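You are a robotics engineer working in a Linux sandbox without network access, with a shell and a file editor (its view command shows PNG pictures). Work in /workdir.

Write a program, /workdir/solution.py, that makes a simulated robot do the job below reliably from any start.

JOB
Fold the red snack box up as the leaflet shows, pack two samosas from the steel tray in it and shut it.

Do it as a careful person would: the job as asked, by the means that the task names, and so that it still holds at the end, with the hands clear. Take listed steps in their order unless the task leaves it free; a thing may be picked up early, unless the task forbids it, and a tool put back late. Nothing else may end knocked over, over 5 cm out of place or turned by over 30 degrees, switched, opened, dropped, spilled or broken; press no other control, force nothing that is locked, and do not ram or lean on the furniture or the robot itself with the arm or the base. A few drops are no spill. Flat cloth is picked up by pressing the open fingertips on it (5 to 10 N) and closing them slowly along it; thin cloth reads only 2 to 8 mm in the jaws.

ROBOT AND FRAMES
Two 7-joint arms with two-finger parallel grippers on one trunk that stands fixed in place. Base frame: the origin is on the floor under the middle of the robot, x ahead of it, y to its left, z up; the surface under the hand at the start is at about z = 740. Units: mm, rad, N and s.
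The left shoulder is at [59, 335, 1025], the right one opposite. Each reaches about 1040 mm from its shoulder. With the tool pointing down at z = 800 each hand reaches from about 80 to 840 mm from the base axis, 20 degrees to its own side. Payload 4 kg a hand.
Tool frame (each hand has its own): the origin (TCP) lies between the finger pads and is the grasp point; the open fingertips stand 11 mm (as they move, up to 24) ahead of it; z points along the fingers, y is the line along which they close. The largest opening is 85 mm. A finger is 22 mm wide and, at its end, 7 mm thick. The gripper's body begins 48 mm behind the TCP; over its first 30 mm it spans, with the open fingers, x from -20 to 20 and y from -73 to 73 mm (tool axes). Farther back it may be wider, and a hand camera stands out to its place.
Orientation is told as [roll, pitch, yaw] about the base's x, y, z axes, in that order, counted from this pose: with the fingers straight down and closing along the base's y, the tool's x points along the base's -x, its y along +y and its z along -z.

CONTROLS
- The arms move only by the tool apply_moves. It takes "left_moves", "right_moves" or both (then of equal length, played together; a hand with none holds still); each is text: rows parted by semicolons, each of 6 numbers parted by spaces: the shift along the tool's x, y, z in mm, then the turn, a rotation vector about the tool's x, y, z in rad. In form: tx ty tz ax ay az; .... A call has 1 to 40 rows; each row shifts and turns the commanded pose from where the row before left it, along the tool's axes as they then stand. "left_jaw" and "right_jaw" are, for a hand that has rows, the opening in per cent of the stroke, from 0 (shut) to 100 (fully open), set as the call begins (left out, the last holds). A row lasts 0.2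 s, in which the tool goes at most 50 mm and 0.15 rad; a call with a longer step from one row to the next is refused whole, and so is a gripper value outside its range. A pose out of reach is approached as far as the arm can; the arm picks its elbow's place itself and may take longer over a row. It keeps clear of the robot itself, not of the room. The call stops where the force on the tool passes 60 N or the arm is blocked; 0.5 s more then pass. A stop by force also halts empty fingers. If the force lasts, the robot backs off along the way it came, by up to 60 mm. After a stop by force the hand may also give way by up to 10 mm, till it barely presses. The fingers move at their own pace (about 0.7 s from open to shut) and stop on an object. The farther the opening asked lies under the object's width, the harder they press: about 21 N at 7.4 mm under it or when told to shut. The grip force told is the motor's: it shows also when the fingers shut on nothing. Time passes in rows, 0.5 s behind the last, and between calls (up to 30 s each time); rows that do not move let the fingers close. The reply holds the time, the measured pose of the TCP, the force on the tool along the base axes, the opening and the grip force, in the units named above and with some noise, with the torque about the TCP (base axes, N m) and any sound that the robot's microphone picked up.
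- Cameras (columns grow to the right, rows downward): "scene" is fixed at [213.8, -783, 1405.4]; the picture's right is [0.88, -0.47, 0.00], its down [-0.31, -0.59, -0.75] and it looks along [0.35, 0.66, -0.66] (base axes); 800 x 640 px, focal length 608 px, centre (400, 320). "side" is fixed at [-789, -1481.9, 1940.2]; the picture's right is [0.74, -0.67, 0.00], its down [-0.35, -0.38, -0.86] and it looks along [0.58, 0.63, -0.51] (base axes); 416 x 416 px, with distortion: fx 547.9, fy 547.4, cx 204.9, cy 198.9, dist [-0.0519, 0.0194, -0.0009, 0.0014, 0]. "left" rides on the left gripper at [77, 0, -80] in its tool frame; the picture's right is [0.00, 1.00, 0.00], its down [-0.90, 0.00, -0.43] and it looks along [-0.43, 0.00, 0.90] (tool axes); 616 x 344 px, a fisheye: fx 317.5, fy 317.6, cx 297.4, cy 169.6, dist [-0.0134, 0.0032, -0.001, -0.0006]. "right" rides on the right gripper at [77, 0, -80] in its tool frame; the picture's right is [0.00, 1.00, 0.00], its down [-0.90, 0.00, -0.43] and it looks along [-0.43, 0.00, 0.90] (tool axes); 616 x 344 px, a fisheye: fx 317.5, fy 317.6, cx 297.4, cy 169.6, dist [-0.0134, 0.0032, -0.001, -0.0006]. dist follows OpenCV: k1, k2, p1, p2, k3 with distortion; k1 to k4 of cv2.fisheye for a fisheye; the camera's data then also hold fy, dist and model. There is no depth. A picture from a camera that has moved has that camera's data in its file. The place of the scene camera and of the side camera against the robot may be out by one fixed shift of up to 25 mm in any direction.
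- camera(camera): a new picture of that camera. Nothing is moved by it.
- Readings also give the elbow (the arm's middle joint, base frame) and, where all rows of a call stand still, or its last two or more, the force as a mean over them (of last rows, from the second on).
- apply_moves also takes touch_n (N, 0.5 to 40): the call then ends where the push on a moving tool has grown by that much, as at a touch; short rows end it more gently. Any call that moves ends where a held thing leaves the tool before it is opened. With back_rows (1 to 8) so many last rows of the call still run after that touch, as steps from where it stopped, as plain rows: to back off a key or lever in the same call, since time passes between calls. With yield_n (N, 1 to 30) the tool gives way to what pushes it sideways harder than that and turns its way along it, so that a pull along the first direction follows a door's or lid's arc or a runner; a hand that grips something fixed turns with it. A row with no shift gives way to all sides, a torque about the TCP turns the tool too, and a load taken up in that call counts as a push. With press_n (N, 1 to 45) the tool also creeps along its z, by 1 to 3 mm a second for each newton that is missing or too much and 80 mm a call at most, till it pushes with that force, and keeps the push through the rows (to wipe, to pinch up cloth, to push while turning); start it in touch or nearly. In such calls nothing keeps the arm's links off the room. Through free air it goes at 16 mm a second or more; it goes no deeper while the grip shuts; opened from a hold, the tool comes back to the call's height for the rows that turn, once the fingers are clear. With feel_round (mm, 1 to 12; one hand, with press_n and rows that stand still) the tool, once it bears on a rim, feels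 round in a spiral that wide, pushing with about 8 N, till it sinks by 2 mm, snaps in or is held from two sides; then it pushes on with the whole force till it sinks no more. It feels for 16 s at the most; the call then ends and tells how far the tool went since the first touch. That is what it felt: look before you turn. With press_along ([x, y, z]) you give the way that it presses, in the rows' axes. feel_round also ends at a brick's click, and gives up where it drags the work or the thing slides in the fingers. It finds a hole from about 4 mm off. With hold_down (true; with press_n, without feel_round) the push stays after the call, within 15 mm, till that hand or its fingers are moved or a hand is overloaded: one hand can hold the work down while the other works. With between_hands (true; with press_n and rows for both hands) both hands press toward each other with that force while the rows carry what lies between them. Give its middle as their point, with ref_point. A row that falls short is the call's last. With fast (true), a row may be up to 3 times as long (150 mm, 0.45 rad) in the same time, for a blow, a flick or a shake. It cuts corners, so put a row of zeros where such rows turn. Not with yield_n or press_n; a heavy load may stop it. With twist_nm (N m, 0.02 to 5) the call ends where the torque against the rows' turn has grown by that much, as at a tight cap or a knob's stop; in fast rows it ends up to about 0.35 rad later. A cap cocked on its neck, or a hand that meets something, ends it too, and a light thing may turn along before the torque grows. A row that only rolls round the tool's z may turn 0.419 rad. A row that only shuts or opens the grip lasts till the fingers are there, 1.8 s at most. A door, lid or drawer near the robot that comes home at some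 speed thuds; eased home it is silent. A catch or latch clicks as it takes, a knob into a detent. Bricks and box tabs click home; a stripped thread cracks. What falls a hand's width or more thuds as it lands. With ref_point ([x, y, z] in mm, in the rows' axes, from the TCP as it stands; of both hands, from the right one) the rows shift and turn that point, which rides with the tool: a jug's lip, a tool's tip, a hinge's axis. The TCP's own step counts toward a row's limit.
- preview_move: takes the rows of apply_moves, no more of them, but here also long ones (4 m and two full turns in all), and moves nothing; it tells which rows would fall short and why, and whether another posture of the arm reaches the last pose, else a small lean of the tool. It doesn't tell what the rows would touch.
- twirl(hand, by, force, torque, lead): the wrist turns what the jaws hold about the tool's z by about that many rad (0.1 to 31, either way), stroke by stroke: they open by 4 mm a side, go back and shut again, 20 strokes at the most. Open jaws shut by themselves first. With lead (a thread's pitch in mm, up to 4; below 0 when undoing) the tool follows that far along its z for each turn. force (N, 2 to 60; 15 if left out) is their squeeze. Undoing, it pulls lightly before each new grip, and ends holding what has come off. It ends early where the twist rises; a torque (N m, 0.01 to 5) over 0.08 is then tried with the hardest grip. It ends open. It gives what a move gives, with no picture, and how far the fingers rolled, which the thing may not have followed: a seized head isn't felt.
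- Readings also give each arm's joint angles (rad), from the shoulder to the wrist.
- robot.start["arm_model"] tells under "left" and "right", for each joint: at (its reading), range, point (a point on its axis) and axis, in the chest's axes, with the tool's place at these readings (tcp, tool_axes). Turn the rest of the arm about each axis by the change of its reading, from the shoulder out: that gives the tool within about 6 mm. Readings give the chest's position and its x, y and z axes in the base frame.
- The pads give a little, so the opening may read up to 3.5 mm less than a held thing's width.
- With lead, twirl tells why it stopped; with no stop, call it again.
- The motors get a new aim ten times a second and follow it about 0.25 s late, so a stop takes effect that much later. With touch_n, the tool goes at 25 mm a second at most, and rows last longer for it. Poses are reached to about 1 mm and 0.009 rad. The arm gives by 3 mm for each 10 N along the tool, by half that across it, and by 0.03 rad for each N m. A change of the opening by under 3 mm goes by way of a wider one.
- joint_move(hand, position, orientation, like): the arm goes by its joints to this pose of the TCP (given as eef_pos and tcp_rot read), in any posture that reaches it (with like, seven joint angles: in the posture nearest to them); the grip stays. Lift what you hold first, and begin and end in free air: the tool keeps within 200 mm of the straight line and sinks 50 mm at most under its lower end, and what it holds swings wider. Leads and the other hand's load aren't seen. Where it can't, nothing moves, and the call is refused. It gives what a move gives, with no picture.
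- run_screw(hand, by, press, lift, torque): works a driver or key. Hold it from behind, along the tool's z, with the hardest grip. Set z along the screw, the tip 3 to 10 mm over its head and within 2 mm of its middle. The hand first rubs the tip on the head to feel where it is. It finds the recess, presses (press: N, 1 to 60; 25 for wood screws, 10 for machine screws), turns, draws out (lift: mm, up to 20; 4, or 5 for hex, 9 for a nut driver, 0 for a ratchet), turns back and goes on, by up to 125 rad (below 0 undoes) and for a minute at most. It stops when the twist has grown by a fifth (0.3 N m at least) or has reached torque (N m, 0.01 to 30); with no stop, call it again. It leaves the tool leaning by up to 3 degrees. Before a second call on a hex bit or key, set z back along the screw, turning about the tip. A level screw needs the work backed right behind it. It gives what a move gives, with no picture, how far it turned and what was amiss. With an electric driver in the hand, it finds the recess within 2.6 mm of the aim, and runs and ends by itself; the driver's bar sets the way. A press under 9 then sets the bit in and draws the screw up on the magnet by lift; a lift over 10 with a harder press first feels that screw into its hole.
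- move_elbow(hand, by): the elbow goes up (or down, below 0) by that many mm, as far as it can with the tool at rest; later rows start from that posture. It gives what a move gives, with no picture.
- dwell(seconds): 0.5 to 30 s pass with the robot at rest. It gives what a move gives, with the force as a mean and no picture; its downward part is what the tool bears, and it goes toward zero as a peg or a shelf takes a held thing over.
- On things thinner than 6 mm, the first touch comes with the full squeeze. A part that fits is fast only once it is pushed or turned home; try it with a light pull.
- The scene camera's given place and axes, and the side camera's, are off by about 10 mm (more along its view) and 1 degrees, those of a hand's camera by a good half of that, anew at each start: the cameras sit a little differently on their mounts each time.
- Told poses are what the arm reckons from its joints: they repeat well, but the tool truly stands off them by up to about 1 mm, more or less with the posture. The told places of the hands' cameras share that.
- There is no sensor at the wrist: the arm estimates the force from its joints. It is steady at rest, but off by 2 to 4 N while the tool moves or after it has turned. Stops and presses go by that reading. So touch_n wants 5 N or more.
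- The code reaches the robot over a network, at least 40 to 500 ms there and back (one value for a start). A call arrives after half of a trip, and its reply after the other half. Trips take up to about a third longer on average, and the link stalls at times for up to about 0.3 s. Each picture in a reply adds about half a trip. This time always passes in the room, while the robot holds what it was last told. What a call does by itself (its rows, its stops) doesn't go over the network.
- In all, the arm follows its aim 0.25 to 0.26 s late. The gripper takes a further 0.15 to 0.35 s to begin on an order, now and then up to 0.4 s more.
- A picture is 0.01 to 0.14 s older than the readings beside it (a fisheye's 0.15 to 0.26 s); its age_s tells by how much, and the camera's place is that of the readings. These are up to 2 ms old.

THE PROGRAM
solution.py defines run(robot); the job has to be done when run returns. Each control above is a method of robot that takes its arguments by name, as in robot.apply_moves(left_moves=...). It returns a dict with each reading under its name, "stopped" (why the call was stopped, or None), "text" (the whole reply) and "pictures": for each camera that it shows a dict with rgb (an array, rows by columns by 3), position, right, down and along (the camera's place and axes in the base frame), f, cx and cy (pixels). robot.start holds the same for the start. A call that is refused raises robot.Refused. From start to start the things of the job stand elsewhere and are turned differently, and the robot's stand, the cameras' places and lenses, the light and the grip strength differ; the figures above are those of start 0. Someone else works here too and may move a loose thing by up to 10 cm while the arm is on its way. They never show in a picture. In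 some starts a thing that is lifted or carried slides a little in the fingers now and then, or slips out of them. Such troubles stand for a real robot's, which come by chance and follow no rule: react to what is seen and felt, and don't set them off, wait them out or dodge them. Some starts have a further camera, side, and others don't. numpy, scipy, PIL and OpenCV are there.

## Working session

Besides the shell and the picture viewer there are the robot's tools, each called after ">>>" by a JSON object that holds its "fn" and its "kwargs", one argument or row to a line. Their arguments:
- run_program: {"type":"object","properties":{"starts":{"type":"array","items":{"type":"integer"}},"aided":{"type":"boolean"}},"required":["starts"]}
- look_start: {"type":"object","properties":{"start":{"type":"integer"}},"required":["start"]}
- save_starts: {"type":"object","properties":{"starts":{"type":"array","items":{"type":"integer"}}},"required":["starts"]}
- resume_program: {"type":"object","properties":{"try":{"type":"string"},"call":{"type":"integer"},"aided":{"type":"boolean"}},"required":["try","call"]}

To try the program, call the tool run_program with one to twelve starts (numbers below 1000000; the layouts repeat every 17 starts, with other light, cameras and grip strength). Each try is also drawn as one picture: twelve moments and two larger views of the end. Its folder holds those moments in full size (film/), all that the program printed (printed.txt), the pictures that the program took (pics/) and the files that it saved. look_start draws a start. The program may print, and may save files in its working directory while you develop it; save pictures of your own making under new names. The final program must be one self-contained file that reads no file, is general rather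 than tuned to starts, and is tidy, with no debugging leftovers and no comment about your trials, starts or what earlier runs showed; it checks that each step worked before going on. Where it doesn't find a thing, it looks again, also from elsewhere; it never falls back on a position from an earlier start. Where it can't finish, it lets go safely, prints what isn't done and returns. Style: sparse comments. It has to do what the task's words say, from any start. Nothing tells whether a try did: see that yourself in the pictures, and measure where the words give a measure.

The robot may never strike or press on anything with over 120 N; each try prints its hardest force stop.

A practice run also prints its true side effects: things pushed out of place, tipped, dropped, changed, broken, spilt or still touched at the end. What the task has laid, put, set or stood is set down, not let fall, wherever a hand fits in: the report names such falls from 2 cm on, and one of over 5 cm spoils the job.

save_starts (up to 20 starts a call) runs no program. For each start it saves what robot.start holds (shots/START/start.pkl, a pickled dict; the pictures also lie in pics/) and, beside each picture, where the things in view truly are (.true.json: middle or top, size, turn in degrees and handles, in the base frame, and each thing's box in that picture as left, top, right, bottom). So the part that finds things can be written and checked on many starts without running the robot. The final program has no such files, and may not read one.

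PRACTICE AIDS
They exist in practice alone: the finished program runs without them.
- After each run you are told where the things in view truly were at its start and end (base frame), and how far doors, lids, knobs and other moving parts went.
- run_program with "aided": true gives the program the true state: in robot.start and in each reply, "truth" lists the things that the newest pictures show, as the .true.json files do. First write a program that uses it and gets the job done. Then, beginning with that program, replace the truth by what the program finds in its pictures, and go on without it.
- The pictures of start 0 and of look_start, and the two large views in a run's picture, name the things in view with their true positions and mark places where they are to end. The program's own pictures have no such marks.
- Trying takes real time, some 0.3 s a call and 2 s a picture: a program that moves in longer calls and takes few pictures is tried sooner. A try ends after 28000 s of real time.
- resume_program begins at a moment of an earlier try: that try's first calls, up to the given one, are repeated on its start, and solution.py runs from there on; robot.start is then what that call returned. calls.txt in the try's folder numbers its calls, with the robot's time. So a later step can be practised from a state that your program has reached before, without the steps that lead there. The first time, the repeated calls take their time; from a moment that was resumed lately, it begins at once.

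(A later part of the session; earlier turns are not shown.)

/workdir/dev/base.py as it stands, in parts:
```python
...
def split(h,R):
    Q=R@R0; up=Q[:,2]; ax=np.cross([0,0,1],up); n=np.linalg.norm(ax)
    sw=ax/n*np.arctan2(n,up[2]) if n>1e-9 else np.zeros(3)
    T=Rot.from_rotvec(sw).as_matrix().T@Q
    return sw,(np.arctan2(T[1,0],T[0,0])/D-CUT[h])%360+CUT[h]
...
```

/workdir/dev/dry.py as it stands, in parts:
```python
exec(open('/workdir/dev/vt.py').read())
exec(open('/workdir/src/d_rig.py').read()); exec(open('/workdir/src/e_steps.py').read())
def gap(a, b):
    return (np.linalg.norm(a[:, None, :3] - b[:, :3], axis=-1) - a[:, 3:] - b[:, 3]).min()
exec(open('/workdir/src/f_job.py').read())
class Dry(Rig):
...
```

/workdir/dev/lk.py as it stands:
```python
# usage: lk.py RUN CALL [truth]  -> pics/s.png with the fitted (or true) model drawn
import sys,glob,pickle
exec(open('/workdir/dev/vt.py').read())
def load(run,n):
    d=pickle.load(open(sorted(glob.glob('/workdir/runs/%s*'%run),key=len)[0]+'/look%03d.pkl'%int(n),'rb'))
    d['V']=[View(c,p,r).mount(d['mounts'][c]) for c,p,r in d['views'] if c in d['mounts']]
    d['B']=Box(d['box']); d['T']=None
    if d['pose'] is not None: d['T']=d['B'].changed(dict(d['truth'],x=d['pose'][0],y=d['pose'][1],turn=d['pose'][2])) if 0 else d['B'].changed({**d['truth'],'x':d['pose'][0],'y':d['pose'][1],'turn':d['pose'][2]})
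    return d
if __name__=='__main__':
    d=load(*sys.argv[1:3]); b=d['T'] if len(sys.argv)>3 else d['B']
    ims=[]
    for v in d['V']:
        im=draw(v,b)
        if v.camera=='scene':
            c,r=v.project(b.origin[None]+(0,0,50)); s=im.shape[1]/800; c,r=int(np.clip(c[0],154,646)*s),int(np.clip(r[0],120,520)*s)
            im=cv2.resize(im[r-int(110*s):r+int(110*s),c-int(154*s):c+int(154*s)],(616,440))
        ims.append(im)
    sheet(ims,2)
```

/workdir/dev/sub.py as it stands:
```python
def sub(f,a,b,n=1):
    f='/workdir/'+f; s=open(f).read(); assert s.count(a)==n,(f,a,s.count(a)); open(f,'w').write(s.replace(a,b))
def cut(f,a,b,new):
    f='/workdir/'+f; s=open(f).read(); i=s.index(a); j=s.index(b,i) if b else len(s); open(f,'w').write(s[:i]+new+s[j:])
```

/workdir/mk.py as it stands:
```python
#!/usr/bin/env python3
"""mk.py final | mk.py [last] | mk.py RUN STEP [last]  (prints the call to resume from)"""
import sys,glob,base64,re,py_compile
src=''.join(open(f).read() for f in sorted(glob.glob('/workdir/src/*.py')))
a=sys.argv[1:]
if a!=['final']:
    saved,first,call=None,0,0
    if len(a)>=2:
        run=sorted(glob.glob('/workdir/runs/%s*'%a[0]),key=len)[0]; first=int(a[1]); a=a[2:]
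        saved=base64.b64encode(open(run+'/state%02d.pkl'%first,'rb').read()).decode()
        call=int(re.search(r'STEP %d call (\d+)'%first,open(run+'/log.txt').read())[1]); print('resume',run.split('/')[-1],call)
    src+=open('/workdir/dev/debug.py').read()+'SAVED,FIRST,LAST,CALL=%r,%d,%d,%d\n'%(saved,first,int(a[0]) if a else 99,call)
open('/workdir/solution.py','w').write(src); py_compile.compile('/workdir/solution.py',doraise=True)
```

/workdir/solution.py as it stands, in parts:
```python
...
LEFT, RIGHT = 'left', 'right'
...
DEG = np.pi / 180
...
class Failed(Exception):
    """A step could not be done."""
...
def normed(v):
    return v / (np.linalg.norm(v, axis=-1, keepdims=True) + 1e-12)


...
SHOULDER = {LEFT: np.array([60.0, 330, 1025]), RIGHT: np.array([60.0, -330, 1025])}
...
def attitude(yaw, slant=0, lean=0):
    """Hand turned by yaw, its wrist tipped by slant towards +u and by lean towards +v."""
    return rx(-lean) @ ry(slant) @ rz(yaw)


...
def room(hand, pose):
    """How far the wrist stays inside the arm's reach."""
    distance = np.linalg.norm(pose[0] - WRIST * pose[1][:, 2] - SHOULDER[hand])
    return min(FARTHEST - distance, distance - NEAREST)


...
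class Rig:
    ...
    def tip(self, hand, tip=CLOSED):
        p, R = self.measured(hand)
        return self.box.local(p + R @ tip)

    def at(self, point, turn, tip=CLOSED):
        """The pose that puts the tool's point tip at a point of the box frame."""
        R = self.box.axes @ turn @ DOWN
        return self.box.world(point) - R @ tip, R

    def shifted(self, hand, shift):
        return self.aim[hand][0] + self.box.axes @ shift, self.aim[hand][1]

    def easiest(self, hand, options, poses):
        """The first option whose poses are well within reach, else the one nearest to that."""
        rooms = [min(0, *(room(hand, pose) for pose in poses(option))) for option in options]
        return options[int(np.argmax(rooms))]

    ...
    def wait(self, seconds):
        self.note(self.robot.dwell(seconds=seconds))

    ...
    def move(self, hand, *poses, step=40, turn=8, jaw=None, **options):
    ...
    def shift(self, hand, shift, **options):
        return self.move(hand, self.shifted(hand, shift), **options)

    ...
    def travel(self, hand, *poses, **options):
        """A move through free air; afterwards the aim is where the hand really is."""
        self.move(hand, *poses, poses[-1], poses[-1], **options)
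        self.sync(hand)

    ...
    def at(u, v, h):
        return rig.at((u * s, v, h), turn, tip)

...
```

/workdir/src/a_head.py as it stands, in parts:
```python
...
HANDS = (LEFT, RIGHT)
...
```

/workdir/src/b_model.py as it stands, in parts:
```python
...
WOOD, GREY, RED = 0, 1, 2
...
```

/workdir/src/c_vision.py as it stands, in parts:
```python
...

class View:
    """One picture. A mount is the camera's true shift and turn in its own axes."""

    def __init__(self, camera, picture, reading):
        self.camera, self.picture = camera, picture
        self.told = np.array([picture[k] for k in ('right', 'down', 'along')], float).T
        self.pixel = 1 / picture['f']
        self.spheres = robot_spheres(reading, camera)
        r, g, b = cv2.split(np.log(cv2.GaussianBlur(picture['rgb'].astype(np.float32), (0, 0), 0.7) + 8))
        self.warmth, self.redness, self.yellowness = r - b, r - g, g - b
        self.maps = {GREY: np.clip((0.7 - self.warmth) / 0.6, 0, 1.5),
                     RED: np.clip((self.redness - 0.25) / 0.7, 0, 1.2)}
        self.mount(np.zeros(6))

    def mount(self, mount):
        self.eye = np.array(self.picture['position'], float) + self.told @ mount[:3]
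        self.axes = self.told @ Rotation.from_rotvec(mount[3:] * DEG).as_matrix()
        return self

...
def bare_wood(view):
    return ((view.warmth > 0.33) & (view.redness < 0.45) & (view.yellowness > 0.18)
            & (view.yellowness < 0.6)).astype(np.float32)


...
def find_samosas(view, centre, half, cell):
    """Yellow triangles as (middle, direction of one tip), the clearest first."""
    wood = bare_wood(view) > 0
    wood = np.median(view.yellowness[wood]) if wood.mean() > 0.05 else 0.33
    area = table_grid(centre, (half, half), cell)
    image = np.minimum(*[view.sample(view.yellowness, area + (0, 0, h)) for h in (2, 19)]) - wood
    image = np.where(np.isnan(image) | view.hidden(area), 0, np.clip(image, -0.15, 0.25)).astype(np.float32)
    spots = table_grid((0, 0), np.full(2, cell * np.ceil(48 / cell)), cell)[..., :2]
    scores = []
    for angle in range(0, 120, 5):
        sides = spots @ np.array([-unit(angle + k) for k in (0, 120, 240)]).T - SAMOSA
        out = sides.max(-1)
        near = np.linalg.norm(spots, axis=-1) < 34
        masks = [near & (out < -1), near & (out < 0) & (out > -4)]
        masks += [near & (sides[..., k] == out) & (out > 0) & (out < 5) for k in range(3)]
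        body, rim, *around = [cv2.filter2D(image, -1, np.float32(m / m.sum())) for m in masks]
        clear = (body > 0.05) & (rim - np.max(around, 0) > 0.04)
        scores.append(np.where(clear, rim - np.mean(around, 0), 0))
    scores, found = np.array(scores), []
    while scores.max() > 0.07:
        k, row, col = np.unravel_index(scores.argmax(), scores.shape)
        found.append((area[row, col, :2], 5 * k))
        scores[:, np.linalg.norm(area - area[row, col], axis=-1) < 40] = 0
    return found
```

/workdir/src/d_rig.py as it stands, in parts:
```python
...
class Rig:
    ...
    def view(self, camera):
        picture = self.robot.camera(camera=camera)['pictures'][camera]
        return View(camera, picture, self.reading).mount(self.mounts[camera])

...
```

```bash
cd /workdir && python3 - <<'EOF'
import pickle,numpy as np
s=pickle.load(open('shots/9/start.pkl','rb'))
m=s['arm_model']['right']
print(type(m), m.keys() if isinstance(m,dict) else len(m))
J=m['joints'] if 'joints' in m else m
for j in J: print(np.degrees(j['range']).round(),np.round(j['point']),np.round(j['axis'],2))
EOF
grep -n "#236" runs/058_start9/log.txt | cut -c1-600; cut -c1-170 runs/058_start10/log.txt | awk '/PLACE/,/STEP 0/' | grep -v 'home\|look:'; cut -c1-170 runs/058_start10/log.txt | awk '/STEP 6/,/RETRY 7/' | grep -v 'home\|look:'
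```

```text
<class 'dict'> dict_keys(['at', 'range', 'point', 'axis', 'slides', 'tcp', 'tool_axes'])
217:  #236 roll_wing:873 r[ 115. -232.  303.] F[ 1. -0. -0.] o50  box[ 0.6 -1.2  0.5] right hand out of reach, approached as far as the arm can: row 4 (row 4: joint 6 at its end (1 is at the shoulder); short by 12.0 mm and 0.052 rad) 
PLACE [ 535.8 -154.8  -38.1] [-24  32] [ 472.7 -129.1   -6.1] [ 5.6 30.4]
  #31 push_blank:1067 l[111.  47. 133.] F[-0. -1. -3.] o0  box[ 1.1  2.1 -0.5] 
  #32 push_blank:1067 r[-101. -240.  133.] F[ 0. -2.  0.] o0  box[ 1.   2.1 -0.5] 
LOOK #35  err[-1.4 -0.1  0.2]  sup 0.83/136
  #36 push_blank:1071 l[157.  49.   1.] F[-1. -1. -2.] o0  box[ 1.   0.9 -0.2] 
  #37 push_blank:1071 r[-143. -241.    1.] F[-1. -2.  2.] o0  box[ 1.   0.9 -0.2] 
  #38 push_blank:1072 l[27. 98. 93.] F[-1. -1. -4.] o0  box[-18.7  -3.6  21.6] 
LOOK #43  err[-1.2 -0.7  0.4]  sup 0.96/351
PLACE [ 518.5 -145.7  -16.4] [-28  16] [ 468.8 -138.4   -0.4] [39.2 36.8]
  #44 push_blank:1067 l[113.  51. 131.] F[-2. -1. -2.] o0  box[ 0.9  0.9 -0.4] 
  #45 push_blank:1067 r[-100. -241.  132.] F[-1. -1. -0.] o0  box[ 0.9  0.9 -0.4] 
LOOK #48  err[-1.5 -0.4  0.1]  sup 0.99/182
  #49 push_blank:1071 l[157.  52.   1.] F[-2. -1. -1.] o0  box[ 1.3  0.8 -0.1] 
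  #50 push_blank:1071 r[-144. -240.    0.] F[-1. -2.  4.] o0  box[ 1.3  0.8 -0.1] 
  #51 push_blank:1072 l[73. 81. 92.] F[-3. -1. -4.] o0  box[-26.4  -2.2  10.7] 
LOOK #56  err[-1.7 -0.8  0.6]  sup 0.93/373
PLACE [ 490.6 -140.8   -5.3] [-24   8] [ 455.5 -140.     2.7] [34.4 36. ]
  #57 push_blank:1067 l[113.  50. 131.] F[-3. -0. -3.] o0  box[ 1.6  1.  -0.6] 
  #58 push_blank:1067 r[ 100. -240.  131.] F[-2. -2.  1.] o0  box[ 1.6  1.  -0.6] 
LOOK #61  err[-1.1 -3.   0.2]  sup 0.97/188
  #62 push_blank:1071 l[156.  52.  -0.] F[-3. -1. -2.] o0  box[ 0.8  3.1 -0.2] 
  #63 push_blank:1071 r[ 146. -236.    0.] F[ 0. -1.  3.] o0  box[ 0.8  3.1 -0.2] 
  #64 push_blank:1072 l[97. 70. 91.] F[-3.  0. -3.] o0  box[-37.1  -0.7   6.4] 
LOOK #69  err[-1.3 -1.3  0.4]  sup 0.95/416
STEP 0 call 71 raise the near side t=150
STEP 6 call 169 roll the front wall t=355
  #170 fold_front:757 l[  0. 210. 100.] F[-1. -0. -1.] o0  box[ 0.6 -0.8 -0.6] 
LOOK #173  err[ 1.6 -0.5  0.4] Sf=76 Sn=80 Eff=80 Efn=76 Ebf=90 Ebn=93(90) sup 0.82/173
  #174 fold_front:760 l[ -1. 210.   9.] F[ 0. -1. -0.] o0  box[-1.6  0.5 -0.4] 
  #175 fold_front:762 l[  0. 201.  -0.] F[-2. 10.  4.] o0  box[-1.6  0.5 -0.4] 
  #176 fold_front:763 l[  0. 178.  45.] F[-1.  7.  2.] o0 F=3 T=38 I=15 box[-1.8  0.3 -0.6] 
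  #177 fold_front:764 l[  0. 177.  45.] F[-0.  7.  2.] o0 T=40 box[-1.8  0.3 -0.6] 
  #178 fold_front:765 l[ -1. 198.  10.] F[-1. 11.  4.] o0 F=-0 T=18 I=3 box[-1.8  0.3 -0.6] 
  #179 fold_front:768 l[-0. 81. 86.] F[-0.  2.  3.] o0 Efn=86 Sn=78 F=75 T=40 Eff=85 I=12 box[-1.8  0.1 -0.6] 
  #180 fold_front:774 l[ 1. 63. 45.] F[ 1. -2.  7.] o0 Efn=90 Sf=86 Sn=86 F=87 T=70 Eff=90 I=46 box[-1.8 -0.1 -0.7] 
  #181 fold_front:775 l[ 0. 64. 44.] F[ 1. -1.  5.] o0 Efn=89 T=72 Eff=89 box[-1.8  0.1 -0.6] 
  #182 fold_front:776 l[  0. 167. 127.] F[-0.  0. -0.] o0 Efn=81 Sf=81 Sn=82 F=49 T=40 Eff=80 I=24 box[-1.8 -0.1 -0.7] 
LOOK #186 * err[-0.2 -0.7  0.7] Sf=82 Sn=82 Eff=80 Efn=76(81) Ebf=90 Ebn=93(90) F=50 T=27(40) I=35(24) sup 0.81/189
STEP 7 call 186 lock the front wall t=396
  #187 lock_front:787 l[  0. 151. 121.] F[ 2. -1.  2.] o85  box[ 0.2  0.7 -0.7] 
  #188 lock_front:788 l[ -1. 119.  58.] F[2. 0. 1.] o85  box[ 0.2  0.7 -0.7] 
  #189 lock_front:789 l[-0. 65. 61.] F[1. 4. 2.] o85 Efn=89 Sf=79 Sn=80 F=85 T=39 Eff=90 box[ 0.2  0.7 -0.7] 
  #190 lock_front:795 l[-0. 75. 52.] F[3. 1. 2.] o54 Efn=92 F=88 T=40 Eff=92 I=27 box[ 0.2  0.7 -0.7] 
  #191 lock_front:795 l[-1. 74. 47.] F[1. 2. 4.] o52 Efn=94 Sf=81 Sn=81 F=88 T=45 Eff=94 I=34 box[ 0.2  0.7 -0.7] 
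  #192 lock_front:795 l[-1. 74. 44.] F[2. 1. 1.] o49 Efn=97 Sf=83 Sn=83 F=91 T=52 Eff=97 box[ 0.2  0.7 -0.7] stopped in row 3 (left hand): the held thing left the tool; t
  #193 lock_front:795 l[ 0. 75. 41.] F[0. 2. 2.] o48 Efn=90 F=86 T=57 Eff=90 I=38 box[ 0.2  0.7 -0.7] 
  #194 lock_front:795 l[ 0. 74. 39.] F[0. 0. 4.] o42 Efn=95 Sf=85 Sn=85 F=90 T=61 Eff=95 box[ 0.2  0.7 -0.7] stopped in row 2 (left hand): the held thing left the tool; t
  #195 lock_front:795 l[ 0. 74. 37.] F[2. 1. 4.] o43 Efn=96 F=91 T=62 Eff=96 I=40 box[ 0.2  0.7 -0.7] 
  #196 lock_front:795 l[ 0. 76. 33.] F[ 0. -0.  6.] o39 Efn=93 Sf=87 Sn=87 F=89 T=69 Eff=93 I=47 box[ 0.2  0.7 -0.7] 
  #197 lock_front:795 l[ 0. 78. 30.] F[2. 0. 1.] o33 Efn=89 Sf=88 Sn=88 F=88 T=83 Eff=90 I=44 box[ 0.2  0.7 -0.7] stopped in row 2 (left hand): the held thing left the to
  #198 lock_front:795 l[ 0. 78. 30.] F[1. 2. 5.] o34 F=89 T=82 Eff=90 box[ 0.2  0.7 -0.7] 
  #199 lock_front:795 l[-0. 81. 26.] F[0. 1. 2.] o27 F=88 T=86 Eff=90 I=56 box[ 0.2  0.7 -0.7] stopped in row 2 (left hand): the held thing left the tool; the commanded p
  #200 lock_front:795 l[-0. 79. 26.] F[-1.  3.  6.] o28 Efn=92 F=90 T=86 Eff=92 I=52 box[ 0.2  0.7 -0.7] 
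  #201 lock_front:795 l[-0. 82. 23.] F[-2.  2.  6.] o25 Efn=90 Sf=90 Sn=90 F=89 T=95 Eff=90 I=53 box[ 0.2  0.7 -0.7] 
  #202 lock_front:795 l[ 0. 84. 22.] F[ 0. -0.  7.] o19 T=96 I=64 box[ 0.2  0.7 -0.7] 
  #203 lock_front:796 l[ 0. 85. 23.] F[-1.  3. 11.] o19  box[ 0.2  0.5 -0.7] 
  #204 let_go:637 r[  0. -48.  78.] F[ 1.  0. -0.] o0  box[ 0.2  0.3 -0.5] 
  #205 lock_front:800 r[-75.  86.  70.] F[ 0.  1. -1.] o0 T=94 I=66 box[ 0.2  0.3 -0.5] 
  #206 lock_front:801 r[-75.  84.  50.] F[-4. -2. 28.] o0 T=93 I=68 box[ 0.2  0.3 -0.5] 
  #207 lock_front:803 l[ 1. 85. 23.] F[ 0. -1. -0.] o18  box[ 1.   0.3 -0.5] 
  #208 lock_front:803 l[ 1. 85. 23.] F[ 2. -1. -2.] o18  box[ 1.   0.3 -0.5] 
  #209 lock_front:803 l[ 1. 85. 23.] F[ 1. -1. -1.] o18  box[ 1.   0.3 -0.5] 
  #210 lock_front:803 l[ 1. 85. 23.] F[ 1. -1. -1.] o18  box[ 1.   0.3 -0.5] 
  #211 lock_front:803 l[ 1. 85. 23.] F[ 1. -0. -1.] o18  box[ 0.8  0.3 -0.7] 
  #212 lock_front:806 r[-85.  63. 108.] F[-0.  1. -0.] o0 I=68 box[ 0.4  0.3 -0.7] 
  #214 straighten:597 r[  50. -170.  196.] F[ 1.  1. -0.] o0 T=90 I=72 box[ 1.   0.1 -0.5] joint_move
  #215 lock_front:808 l[ 1. 85. 25.] F[ 0. -2.  1.] o40 F=87 T=84 I=57 box[ 1.   1.1 -0.5] 
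LOOK #219 * err[-2.1 -2.9  0.4] Sf=80 Sn=82(89) Eff=79 Efn=79(81) Ebf=91(89) Ebn=92 F=48(51) T=45(55) I=56(41) sup 0.87/402
RETRY 7Traceback (most recent call last):
  File "<stdin>", line 6, in <module>
TypeError: string indices must be integers, not 'str'
```

```bash
cd /workdir && python3 - <<'EOF'
import pickle,numpy as np
s=pickle.load(open('shots/9/start.pkl','rb'))
m=s['arm_model']['right']
print(np.degrees(m['range']).round().tolist())
EOF
cut -c1-170 runs/058_start10/log.txt | awk '/RETRY 7/,/STEP 8/' | grep -v 'home\|look:'; for r in 058_start1 058_start9; do cut -c1-150 runs/$r/log.txt | awk '/STEP 6/,/STEP 8/' | grep -v 'home\|look:\|straighten' | cut -d' ' -f3- | sed 's/box\[.*\]//' ; done
```

```text
[[-175.0, 175.0], [-126.0, 126.0], [-175.0, 175.0], [2.0, 145.0], [-175.0, 175.0], [-117.0, 117.0], [-175.0, 175.0]]
RETRY 7
  #220 hold:624 r[ -0. -50.  65.] F[ 1.  1. -0.] o0 Sn=82 box[ 2.1  3.  -0.5] 
  #221 hold:625 r[  0. -50.  16.] F[ 0. -1.  0.] o0  box[ 2.1  3.  -0.5] 
  #222 hold:626 r[ -0. -50.   5.] F[-1.  1.  2.] o0  box[ 2.1  3.  -0.5] 
  #223 hold:632 r[ -0. -50.   3.] F[ 2.  4. 35.] o0  box[ 2.1  2.8 -0.3] 
  #224 lock_front:787 l[ -1. 150. 120.] F[ 2. -1.  0.] o85  box[ 1.9  2.8 -0.5] 
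  #225 lock_front:788 l[ -1. 119.  57.] F[ 2. -0.  0.] o85  box[ 1.9  2.8 -0.5] 
  #226 lock_front:789 l[ 0. 65. 62.] F[0. 5. 4.] o85 Efn=95 Sf=80 Sn=80 F=87 T=46 Eff=99 I=38 box[ 1.9  2.8 -0.5] 
  #227 lock_front:795 l[ 0. 76. 52.] F[2. 2. 2.] o55 Efn=93 Sf=81 Sn=81 F=88 T=44 Eff=93 box[ 1.8  2.2 -0.6] 
  #228 lock_front:795 l[ 0. 81. 45.] F[3. 9. 1.] o57 Efn=85 F=71 T=46 Eff=85 I=50 box[ 1.8  2.  -0.6] 
  #229 lock_front:795 l[ 0. 81. 40.] F[0. 9. 0.] o53 Sf=83 Sn=83 T=40 Eff=87 I=67 box[ 1.8  1.6 -0.5] 
  #230 lock_front:795 l[ 0. 80. 37.] F[1. 6. 2.] o50 Efn=87 Sf=85 Sn=85 F=73 T=41 I=71 box[ 1.8  1.6 -0.5] 
  #231 lock_front:795 l[ 0. 79. 35.] F[2. 5. 4.] o48 Efn=88 Sf=87 Sn=87 F=74 T=38 I=79 box[ 1.8  1.6 -0.5] 
  #232 lock_front:795 l[ 1. 79. 33.] F[-0.  3.  6.] o46 Sf=88 Sn=88 F=76 T=35 I=86 box[ 1.8  1.4 -0.5] 
  #233 lock_front:795 l[ 1. 79. 31.] F[-0.  1. 10.] o45 Sf=89 Sn=89 F=77 T=29 I=95 box[ 1.8  1.4 -0.5] 
  #234 lock_front:795 l[ 0. 79. 30.] F[ 1. -4.  9.] o43 F=79 T=24 I=103 box[ 1.6  1.4 -0.5] 
  #235 lock_front:795 l[ 0. 79. 29.] F[ 1. -8.  9.] o43  box[ 1.6  1.6 -0.5] 
  #236 lock_front:796 l[ 1. 79. 26.] F[ 0. -9.  6.] o40 F=84 T=12 I=120 box[ 1.6  1.6 -0.5] 
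  #237 let_go:637 r[  1. -49.  78.] F[-1.  1.  0.] o0 Sf=88 Sn=88 F=90 T=65 I=115 box[ 1.8 -0.8 -0. ] 
  #238 lock_front:800 r[-76.  85.  70.] F[-1.  2. -1.] o0  box[ 2.4 -0.6  0.3] 
  #239 lock_front:801 r[-75.  84.  52.] F[-8. -4. 42.] o0 Sf=89 Sn=89 T=81 I=100 box[ 2.6 -0.6  0.1] tilt1 heard: click, click 
  #240 lock_front:803 l[-0. 88. 17.] F[-1. -1. -0.] o14 Sf=90 Sn=90 T=95 I=86 box[ 2.6 -0.4  0.1] tilt1 
  #241 lock_front:806 r[-85.  63. 104.] F[-1.  0.  1.] o0 B=0 T=93 box[ 2.6 -0.4  0.1] 
  #243 straighten:597 r[  50. -170.  196.] F[-2.  1.  0.] o0  box[ 2.6 -0.4  0.1] joint_move
  #244 lock_front:808 l[-0. 88. 19.] F[ 1. -1. -1.] o40  box[ 2.6 -0.4  0.1] 
LOOK #248 * err[-2.6 -1.4  0.5] Sf=89 Sn=89 Eff=90 Efn=90 Ebf=90 Ebn=91 F=88 T=93 I=91(86) sup 0.91/455
STEP 8 call 248 raise the back wall t=531
call 144 roll the front wall t=341
#145 fold_front:757 l[ -0. 210. 100.] F[-0. -1.  1.] o0   
 err[-2.3 -0.6 -0.7] Sf=81 Sn=81 Eff=78 Efn=78 Ebf=92 Ebn=95(92) sup 0.82/200
#149 fold_front:760 l[ -0. 210.   9.] F[-2. -2.  1.] o0   
#150 fold_front:762 l[  0. 201.  -0.] F[-2. 11.  5.] o0   
#151 fold_front:763 l[  0. 179.  45.] F[-2.  7.  4.] o0 F=2 T=39 I=15  
#152 fold_front:764 l[  0. 178.  46.] F[-2.  6.  2.] o0   
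#153 fold_front:765 l[ -0. 198.  10.] F[-5. 13.  6.] o0 F=-0 T=19 I=4  
#154 fold_front:768 l[ 0. 81. 86.] F[1. 2. 3.] o0 Sf=78 Eff=85 Sn=79 F=72 T=45 Efn=85 I=13  
#155 fold_front:774 l[ 0. 61. 47.] F[-2. -2. 14.] o0 Sf=90 Eff=89 Sn=90 F=78 T=88 Efn=89 I=22  
#156 fold_front:775 l[ 0. 61. 47.] F[-1. -2. 12.] o0 T=87 I=24  
#157 fold_front:776 l[  1. 167. 127.] F[-1.  1.  1.] o0 Sf=82 Eff=79 Sn=83 F=43 T=49 Efn=80 I=10  
* err[-1.2 -0.9 -0.4] Sf=83 Sn=83 Eff=79 Efn=78 Ebf=91 Ebn=95(92) F=45 T=23(49) I=33(10) sup 0.78/191
call 161 lock the front wall t=388
#162 lock_front:787 l[  0. 150. 120.] F[-1. -1.  0.] o85   
#163 lock_front:788 l[  0. 119.  58.] F[-1.  0. -1.] o85   
#164 lock_front:789 l[ 1. 66. 61.] F[-2.  4.  2.] o85 Sf=78 Eff=89 Sn=80 F=83 T=48 Efn=88  
#165 lock_front:795 l[ 1. 82. 52.] F[-0.  9.  3.] o62 Sf=79 Eff=85 Sn=80 F=71 T=64 Efn=85 I=16  
#166 lock_front:795 l[ 1. 80. 48.] F[-3. 10.  6.] o59 Sf=80 Eff=87 T=69 Efn=87 I=20  
#167 lock_front:795 l[ 1. 80. 43.] F[-2.  9.  4.] o56 Sf=85 Eff=88 Sn=85 F=70 T=74 Efn=88 I=27  
#168 lock_front:795 l[ 1. 80. 40.] F[-1.  6.  6.] o53 Sf=88 Sn=88 T=80 I=28  
#169 lock_front:795 l[ 1. 79. 37.] F[-2.  7.  8.] o52 Sf=90 Eff=88 Sn=90 F=70 T=81 Efn=88 I=32  
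#170 lock_front:795 l[ 1. 78. 33.] F[-1.  3.  6.] o48 F=74 T=55 I=66  
#171 lock_front:795 l[ 1. 78. 30.] F[ 1. -2.  7.] o44 F=78 T=29 I=97  
#172 lock_front:795 l[ 1. 78. 30.] F[ 0. -6.  8.] o43 F=80 T=20 I=108  
#173 lock_front:795 l[ 1. 78. 29.] F[ -0. -10.   8.] o42   
#174 lock_front:796 l[ 1. 78. 25.] F[  1. -11.   5.] o39 F=85 T=8 I=124  
#175 let_go:637 r[  4. -51.  78.] F[ 0. -0.  0.] o0 Sf=88 Eff=90 Sn=88 F=90 T=61 Efn=90 I=119  
#176 lock_front:800 r[-75.  85.  71.] F[-1.  2. -0.] o0   
#177 lock_front:801 r[-75.  85.  54.] F[-4. -3. 35.] o0 T=62 I=117  tilt1 
#178 lock_front:803 l[ 0. 88. 17.] F[-1. -0. -0.] o13 T=89 I=92  tilt1 heard: click, click 
#179 lock_front:806 r[-86.  63. 109.] F[ 0. -0.  2.] o0 B=-0 T=88  
#182 lock_front:808 l[ 0. 88. 19.] F[-2.  1. -0.] o40   
* err[ 0.1 -0.7 -0.5] Sf=91 Sn=89 Eff=90 Efn=90 Ebf=92 Ebn=93 F=88 T=92(88) I=91 sup 0.86/459
call 186 raise the back wall t=446
call 156 roll the front wall t=331
#157 fold_front:757 l[  0. 210. 101.] F[-0. -3.  1.] o0   
 err[-1.6 -1.2  0.2] Sf=78 Sn=82 Eff=78 Efn=77 Ebf=90 Ebn=93 sup 0.69/146
#161 fold_front:760 l[ -0. 209.   9.] F[ 1. -3.  1.] o0   
#162 fold_front:762 l[ -0. 201.   0.] F[-1.  7.  4.] o0   
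#163 fold_front:763 l[  0. 179.  45.] F[0. 4. 6.] o0 F=2 T=37 I=16  
#164 fold_front:764 l[ -0. 178.  45.] F[1. 4. 5.] o0 T=39  
#165 fold_front:765 l[ -2. 199.   9.] F[-4. 10.  3.] o0 F=-0 T=17 I=4  
#166 fold_front:768 l[-0. 81. 86.] F[ 0. -0.  3.] o0 Sn=79 Efn=86 F=77 T=37 I=12 Sf=77 Eff=86  
#167 fold_front:774 l[-0. 60. 52.] F[-3. -4. 18.] o0 Sn=83 Efn=101 F=92 T=45 I=52 Sf=83 Eff=102  
#168 fold_front:775 l[-1. 63. 44.] F[-0. -5.  8.] o0 Sn=85 Efn=93 F=90 T=56 I=64 Sf=85 Eff=93  
#169 fold_front:776 l[ -1. 167. 126.] F[ 1. -4.  1.] o0 Sn=83 Efn=81 F=51 T=29 I=33 Sf=81 Eff=80  
* err[-1.5 -1.  -0.1] Sf=82 Sn=83 Eff=78 Efn=77(81) Ebf=90 Ebn=93(91) F=51 T=26 I=34 sup 0.79/190
call 173 lock the front wall t=373
#174 lock_front:787 l[  0. 151. 120.] F[ 1. -0.  1.] o85   
#175 lock_front:788 l[  0. 118.  58.] F[ 0. -0.  2.] o85   
#176 lock_front:789 l[ 0. 64. 62.] F[1. 4. 2.] o85 Sn=80 Efn=89 F=87 Sf=79 Eff=90  
#177 lock_front:795 l[ 0. 75. 53.] F[2. 1. 2.] o55 Efn=93 F=90 T=30 I=35 Eff=94  
#178 lock_front:795 l[-0. 73. 47.] F[1. 2. 1.] o51 Efn=96 F=91 T=33 I=45 Sf=80 Eff=96  
#179 lock_front:795 l[ 0. 73. 43.] F[-1.  1.  4.] o47 Sn=81 T=37 I=54 Sf=81  
#180 lock_front:795 l[-0. 73. 42.] F[-2.  1.  9.] o44 Efn=95 I=62 Eff=95  
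#181 lock_front:795 l[ 0. 75. 38.] F[-2.  0. 10.] o39 Sn=82 Efn=93 T=37 I=73 Sf=82 Eff=93  
#182 lock_front:795 l[ 0. 77. 35.] F[-1.  0. 11.] o35 Sn=83 Efn=92 T=36 I=85 Sf=83 Eff=92  
#183 lock_front:795 l[ 0. 80. 32.] F[-3.  1. 12.] o29 Sn=84 Efn=89 F=88 T=37 I=97 Sf=84 Eff=89  
#184 lock_front:795 l[ 0. 83. 30.] F[-3.  3. 14.] o24 Sn=85 T=39 I=106 Sf=85  
#185 lock_front:795 l[ 0. 84. 28.] F[-2.  1. 14.] o20 Sn=86 T=42 I=111 Sf=86  
#186 lock_front:796 l[ 0. 89. 25.] F[-1.  3. 15.] o9 Sn=88 F=91 T=58 I=121 Sf=88  
#187 let_go:637 r[  2. -49.  75.] F[ 1.  2. -1.] o0 T=59 I=120  
#188 lock_front:800 r[-75.  85.  70.] F[ 3.  2. -2.] o0   
#189 lock_front:801 r[-75.  85.  54.] F[-5. -1. 35.] o0 B=-1 T=61 I=119  tilt1 
#190 lock_front:803 l[ 1. 87. 24.] F[-2. -3.  0.] o14 F=90 T=70 I=107  tilt1 
#191 lock_front:803 l[ 1. 86. 25.] F[-0. -3.  1.] o9 T=72 I=109  tilt1 
#192 lock_front:803 l[ 1. 86. 25.] F[-0. -3.  0.] o13 T=89 I=92  tilt1 heard: click, click 
#193 lock_front:806 r[-85.  62. 108.] F[ 1.  3. -3.] o0 B=-0 T=88  
#196 lock_front:808 l[ 1. 86. 26.] F[-0. -3.  2.] o40   
* err[-1.5 -1.8 -0. ] Sf=90 Sn=89 Eff=90 Efn=90 Ebf=91 Ebn=92 F=88 T=94(88) I=90 sup 0.81/415
call 200 raise the back wall t=429
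```

```bash
cd /workdir && ./mk.py 058_start8 0 0 && cat >> solution.py <<'EOF'

def fold_side(rig, extra, s):
    hand=LEFT; point=(30,45)
    for slant,lean,force,k,rows in ((None,30,42,1,4),(None,30,42,0,4),(None,30,42,1,12),(-30,30,42,1,4),(-30,40,42,1,4),(None,30,34,1,4)):
        if slant is None: slant=rig.easiest(hand,(0,-10,10,-20,-30),lambda q:[rig.at((*point,0),attitude(180,q,lean))])
        turn=attitude(180,slant,lean)
        rig.travel(hand,rig.at((*point,40),turn),jaw=0)
        rig.move(hand,rig.at((*point,12),turn),step=5); rig.shift(hand,(0,0,-18),step=3,touch_n=5)
        inward=normed((SHOULDER[hand]-rig.aim[hand][0])*(1,1,0))@rig.box.axes
        strain=k*(inward*force/6+np.r_[-8,0,0]/1.3); down=rig.aim[hand][1].T@(0,0,-1)
        t0=rig.reading['t']; rm=room(hand,rig.aim[hand])
        rig.move(hand,*[rig.aim[hand]]*rows,*[rig.shifted(hand,strain)]*5,press_n=force,hold_down=True,press_along=down.tolist())
        print(slant,lean,force,k,rows,'room %d'%rm,'dt %.1f'%(rig.reading['t']-t0),rig.force(hand),(np.array(rig.reading['left_joint angles'])/DEG).round(),rig.reading['stopped'])
        rig.wait(2); print('   ',rig.force(hand),rig.tip(hand))
        rig.travel(hand,rig.shifted(hand,(0,0,30)))
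    raise Failed('x')
EOF
```

```text
resume 058_start8 45
```

>>> {"fn": "resume_program", "kwargs": {
  "try": "058_start8",
  "call": 45,
  "aided": true
}}

```text
start 8: the program ran to its end; ended at 218 s after 42 calls; force stops 0; side effects: none; picture: runs/059_start8/film.png
truly, at the start (base frame, mm): red snack box middle [480.0, -325.0, 741.0], turned 168.0 degrees; samosa middle [480.0, 34.0, 753.0], turned -41.0 degrees; red snack box inside top [480.0, -327.0, 743.0], turned 168.0 degrees; samosa middle [526.0, 104.0, 753.0], turned 159.0 degrees; red snack box back wall middle [456.0, -439.0, 741.0], turned to -0.0 degrees (shut 90.0, open 0.0); red snack box right side middle [362.0, -299.0, 741.0], turned to 0.0 degrees (shut 90.0, open 0.0); red snack box right back ear middle [338.0, -412.0, 741.0], turned to 0.0 degrees (shut 90.0, open 0.0); red snack box left side middle [599.0, -351.0, 741.0], turned to 0.0 degrees (shut 90.0, open 0.0); red snack box left back ear middle [574.0, -464.0, 741.0], turned to 0.0 degrees (shut 90.0, open 0.0); red snack box front wall middle [505.0, -211.0, 741.0], turned to -0.0 degrees (shut 90.0, open 0.0); steel tray middle [501.0, 69.0, 745.0], turned 147.0 degrees; red snack box lid middle [432.0, -547.0, 741.0], turned to 0.0 degrees (shut 90.0, open 0.0); red snack box wall top middle [511.0, -184.0, 741.0], turned to -0.0 degrees (shut 90.0, open 0.0); red snack box right front ear middle [387.0, -184.0, 741.0], turned to -0.0 degrees (shut 90.0, open 0.0); red snack box left front ear middle [624.0, -236.0, 741.0], turned to -0.0 degrees (shut 90.0, open 0.0); red snack box right lid wing middle [323.0, -527.0, 741.0], turned to 0.0 degrees (shut 90.0, open 0.0)
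truly, at the end (base frame, mm): red snack box middle [454.0, -325.0, 742.0], turned 172.0 degrees; samosa middle [480.0, 34.0, 753.0], turned -41.0 degrees; red snack box inside top [453.0, -327.0, 743.0], turned 172.0 degrees; samosa middle [526.0, 104.0, 753.0], turned 159.0 degrees; red snack box inner wall middle [477.0, -155.0, 742.0], turned to -0.0 degrees (shut 90.0, open 0.0); red snack box wall top middle [473.0, -183.0, 742.0], turned to -0.0 degrees (shut 90.0, open 0.0); red snack box front wall middle [469.0, -210.0, 742.0], turned to 0.1 degrees (shut 90.0, open 0.0); red snack box back wall middle [438.0, -441.0, 742.0], turned to -0.0 degrees (shut 90.0, open 0.0); red snack box lid middle [423.0, -551.0, 741.0], turned to 0.0 degrees (shut 90.0, open 0.0); red snack box left back ear middle [558.0, -456.0, 742.0], turned to 0.0 degrees (shut 90.0, open 0.0); red snack box left lid wing middle [533.0, -569.0, 742.0], turned to 0.1 degrees (shut 90.0, open 0.0); red snack box left front ear middle [589.0, -225.0, 742.0], turned to 0.1 degrees (shut 90.0, open 0.0); red snack box right front ear middle [349.0, -193.0, 742.0], turned to 0.0 degrees (shut 90.0, open 0.0); red snack box right lid wing middle [313.0, -539.0, 742.0], turned to 0.0 degrees (shut 90.0, open 0.0); red snack box right back ear middle [318.0, -424.0, 742.0], turned to 0.2 degrees (shut 90.0, open 0.0); red snack box lid flap middle [409.0, -656.0, 741.0], turned to 0.0 degrees (shut 90.0, open 0.0)
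truly, parts that move: red snack box back wall turns from 90 (shut) to 0 (open) degrees: -0 at the start, -0 to -0 on the way, -0 at the end; red snack box right side turns from 90 (shut) to 0 (open) degrees: 0 at the start, 0 to 0.1 on the way, 0.1 at the end; red snack box right back ear turns from 90 (shut) to 0 (open) degrees: 0 at the start, 0 to 0.2 on the way, 0.2 at the end; red snack box left side turns from 90 (shut) to 0 (open) degrees: 0 at the start, 0 to 0.2 on the way, 0.2 at the end; red snack box left back ear turns from 90 (shut) to 0 (open) degrees: 0 at the start, 0 to 0 on the way, 0 at the end; red snack box front wall turns from 90 (shut) to 0 (open) degrees: -0 at the start, -0 to 0.1 on the way, 0.1 at the end; red snack box lid turns from 90 (shut) to 0 (open) degrees: 0 at the start, 0 to 0 on the way, 0 at the end; red snack box wall top turns from 90 (shut) to 0 (open) degrees: -0 at the start, -0 to -0 on the way, -0 at the end
0 30 42 1 4 room 65 dt 3.3 [-0.5  0.9  3.3] [ 21.  78. -62.  64.  51.  41. -61.] stopped in row 9 (left hand): the arm was blocked (hand on something outside); the commanded pose is now the measured one
    [-0.5  1.1  4. ] [31.8 44.5  4.8]
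0 30 42 0 4 room 65 dt 3.0 [-11.   12.7  42.2] [ 22.  78. -62.  61.  49.  44. -59.] None
    [-11.9  12.1  41.8] [32.4 42.9  3.3]
0 30 42 1 12 room 64 dt 4.9 [-0.3  3.5  3.2] [ 21.  77. -59.  64.  48.  40. -59.] stopped in row 17 (left hand): the arm was blocked (hand on something outside); the commanded pose is now the measured one
    [-0.7  3.   2.7] [32.7 43.   4.8]
-30 30 42 1 4 room 172 dt 3.3 [-0.7  1.3  3.2] [  74.   59.   28.   93.   36.  -17. -109.] stopped in row 9 (left hand): the arm was blocked (hand on something outside); the commanded pose is now the measured one
    [-1.1  0.9  3.1] [31.7 43.7  9.3]
-30 40 42 1 4 room 201 dt 3.4 [-1.   1.3  1.9] [  73.   62.   29.   99.   25.  -35. -103.] stopped in row 9 (left hand): the arm was blocked (hand on something outside); the commanded pose is now the measured one
    [-1.7  1.4  2. ] [30.9 43.2  9.8]
0 30 34 1 4 room 66 dt 2.8 [ 5.3 -0.8 34.7] [ 21.  79. -65.  63.  55.  43. -63.] None
    [ 5.  -0.5 34.6] [31.  44.   3.1]
retreat at 81
Stopped: x. Not done: raise the near side, raise the far side, turn the far back ear in, turn the near back ear in, turn the far front ear in, turn the near front ear in, roll the front wall, lock the front wall, raise the back wall, bend the far wing, bend the near wing, crease the near wing, crease the far wing, bend the flap, pack two samosas, shut the lid.
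```

```bash
cd /workdir
cat > /tmp/e2.py <<'EOF'
exec(open('/workdir/dev/sub.py').read())
E='src/e_steps.py'; D='src/d_rig.py'; F='src/f_job.py'; C='src/c_vision.py'
sub(C,'''class View:
''','''def balanced(rgb):
    """Logarithms of red, green and blue, with the camera's colour cast taken out."""
    colour = np.log(cv2.GaussianBlur(rgb.astype(np.float32), (0, 0), 0.7) + 8)
    bright = colour[colour.min(-1) > 4.4]
    warmth = bright[:, 0] - bright[:, 2]
    counts, bins = np.histogram(warmth, 25, (-0.24, 0.26))
    grey = bright[np.abs(warmth - bins[counts.argmax()] - 0.01) < 0.03]
    return cv2.split(colour - np.median(grey, 0) if len(grey) else colour)


class View:
''')
cut(C,"        r, g, b = cv2.split(np.log","        self.mount(np.zeros",'''        r, g, b = balanced(picture['rgb'])
        self.warmth, self.redness, self.yellowness = r - b, r - g, g - b
        self.maps = {GREY: np.clip(1 - self.warmth / 0.5, 0, 1.5),
                     RED: np.clip((self.redness - 0.22) / 0.7, 0, 1.2)}
''')
cut(C,"    return ((view.warmth > 0.33)","\n\nSAMOSA",'''    return ((view.warmth > 0.25) & (view.redness < 0.42) & (view.yellowness > 0.12)
            & (view.yellowness < 0.52)).astype(np.float32)
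''')
sub(C,"else 0.33","else 0.27")
EOF
python3 /tmp/e2.py; cat > dev/t10.py <<'EOF'
exec(open('/workdir/dev/lk.py').read().split("if __name__")[0])
import os
for run in sorted(glob.glob('/workdir/runs/05[68]*')):
    W={h:[] for h in HANDS}
    for f in sorted(glob.glob(run+'/look*.pkl')):
        d=pickle.load(open(f,'rb'))
        for c,p,r in d['views']:
            if c in W:
                raw=np.log(cv2.GaussianBlur(p['rgb'].astype(np.float32),(0,0),0.7)+8); b=balanced(p['rgb'])
                W[c].append((raw[9,9,0]-raw[9,9,2])-(b[0][9,9]-b[2][9,9]))
    print(os.path.basename(run),*[np.percentile(W[h],(0,10,50,90,100)) for h in HANDS])
EOF
python3 dev/t10.py
```

```text
056_start14 [0.04 0.05 0.11 0.13 0.14] [0.09 0.13 0.16 0.17 0.17]
058_start1 [-0.06 -0.05  0.01  0.02  0.02] [-0.01  0.04  0.05  0.05  0.05]
058_start10 [-0.11 -0.1  -0.04 -0.02 -0.02] [0.01 0.05 0.07 0.08 0.09]
058_start13 [0.05 0.06 0.06 0.06 0.07] [0.06 0.07 0.07 0.08 0.08]
058_start5 [-0.07 -0.07 -0.07 -0.06 -0.06] [-0.04 -0.03 -0.03 -0.03 -0.03]
058_start8 [-0.01 -0.01 -0.01 -0.01 -0.01] [0.02 0.02 0.02 0.03 0.03]
058_start9 [0.05 0.05 0.05 0.06 0.07] [0.01 0.02 0.03 0.04 0.04]
```

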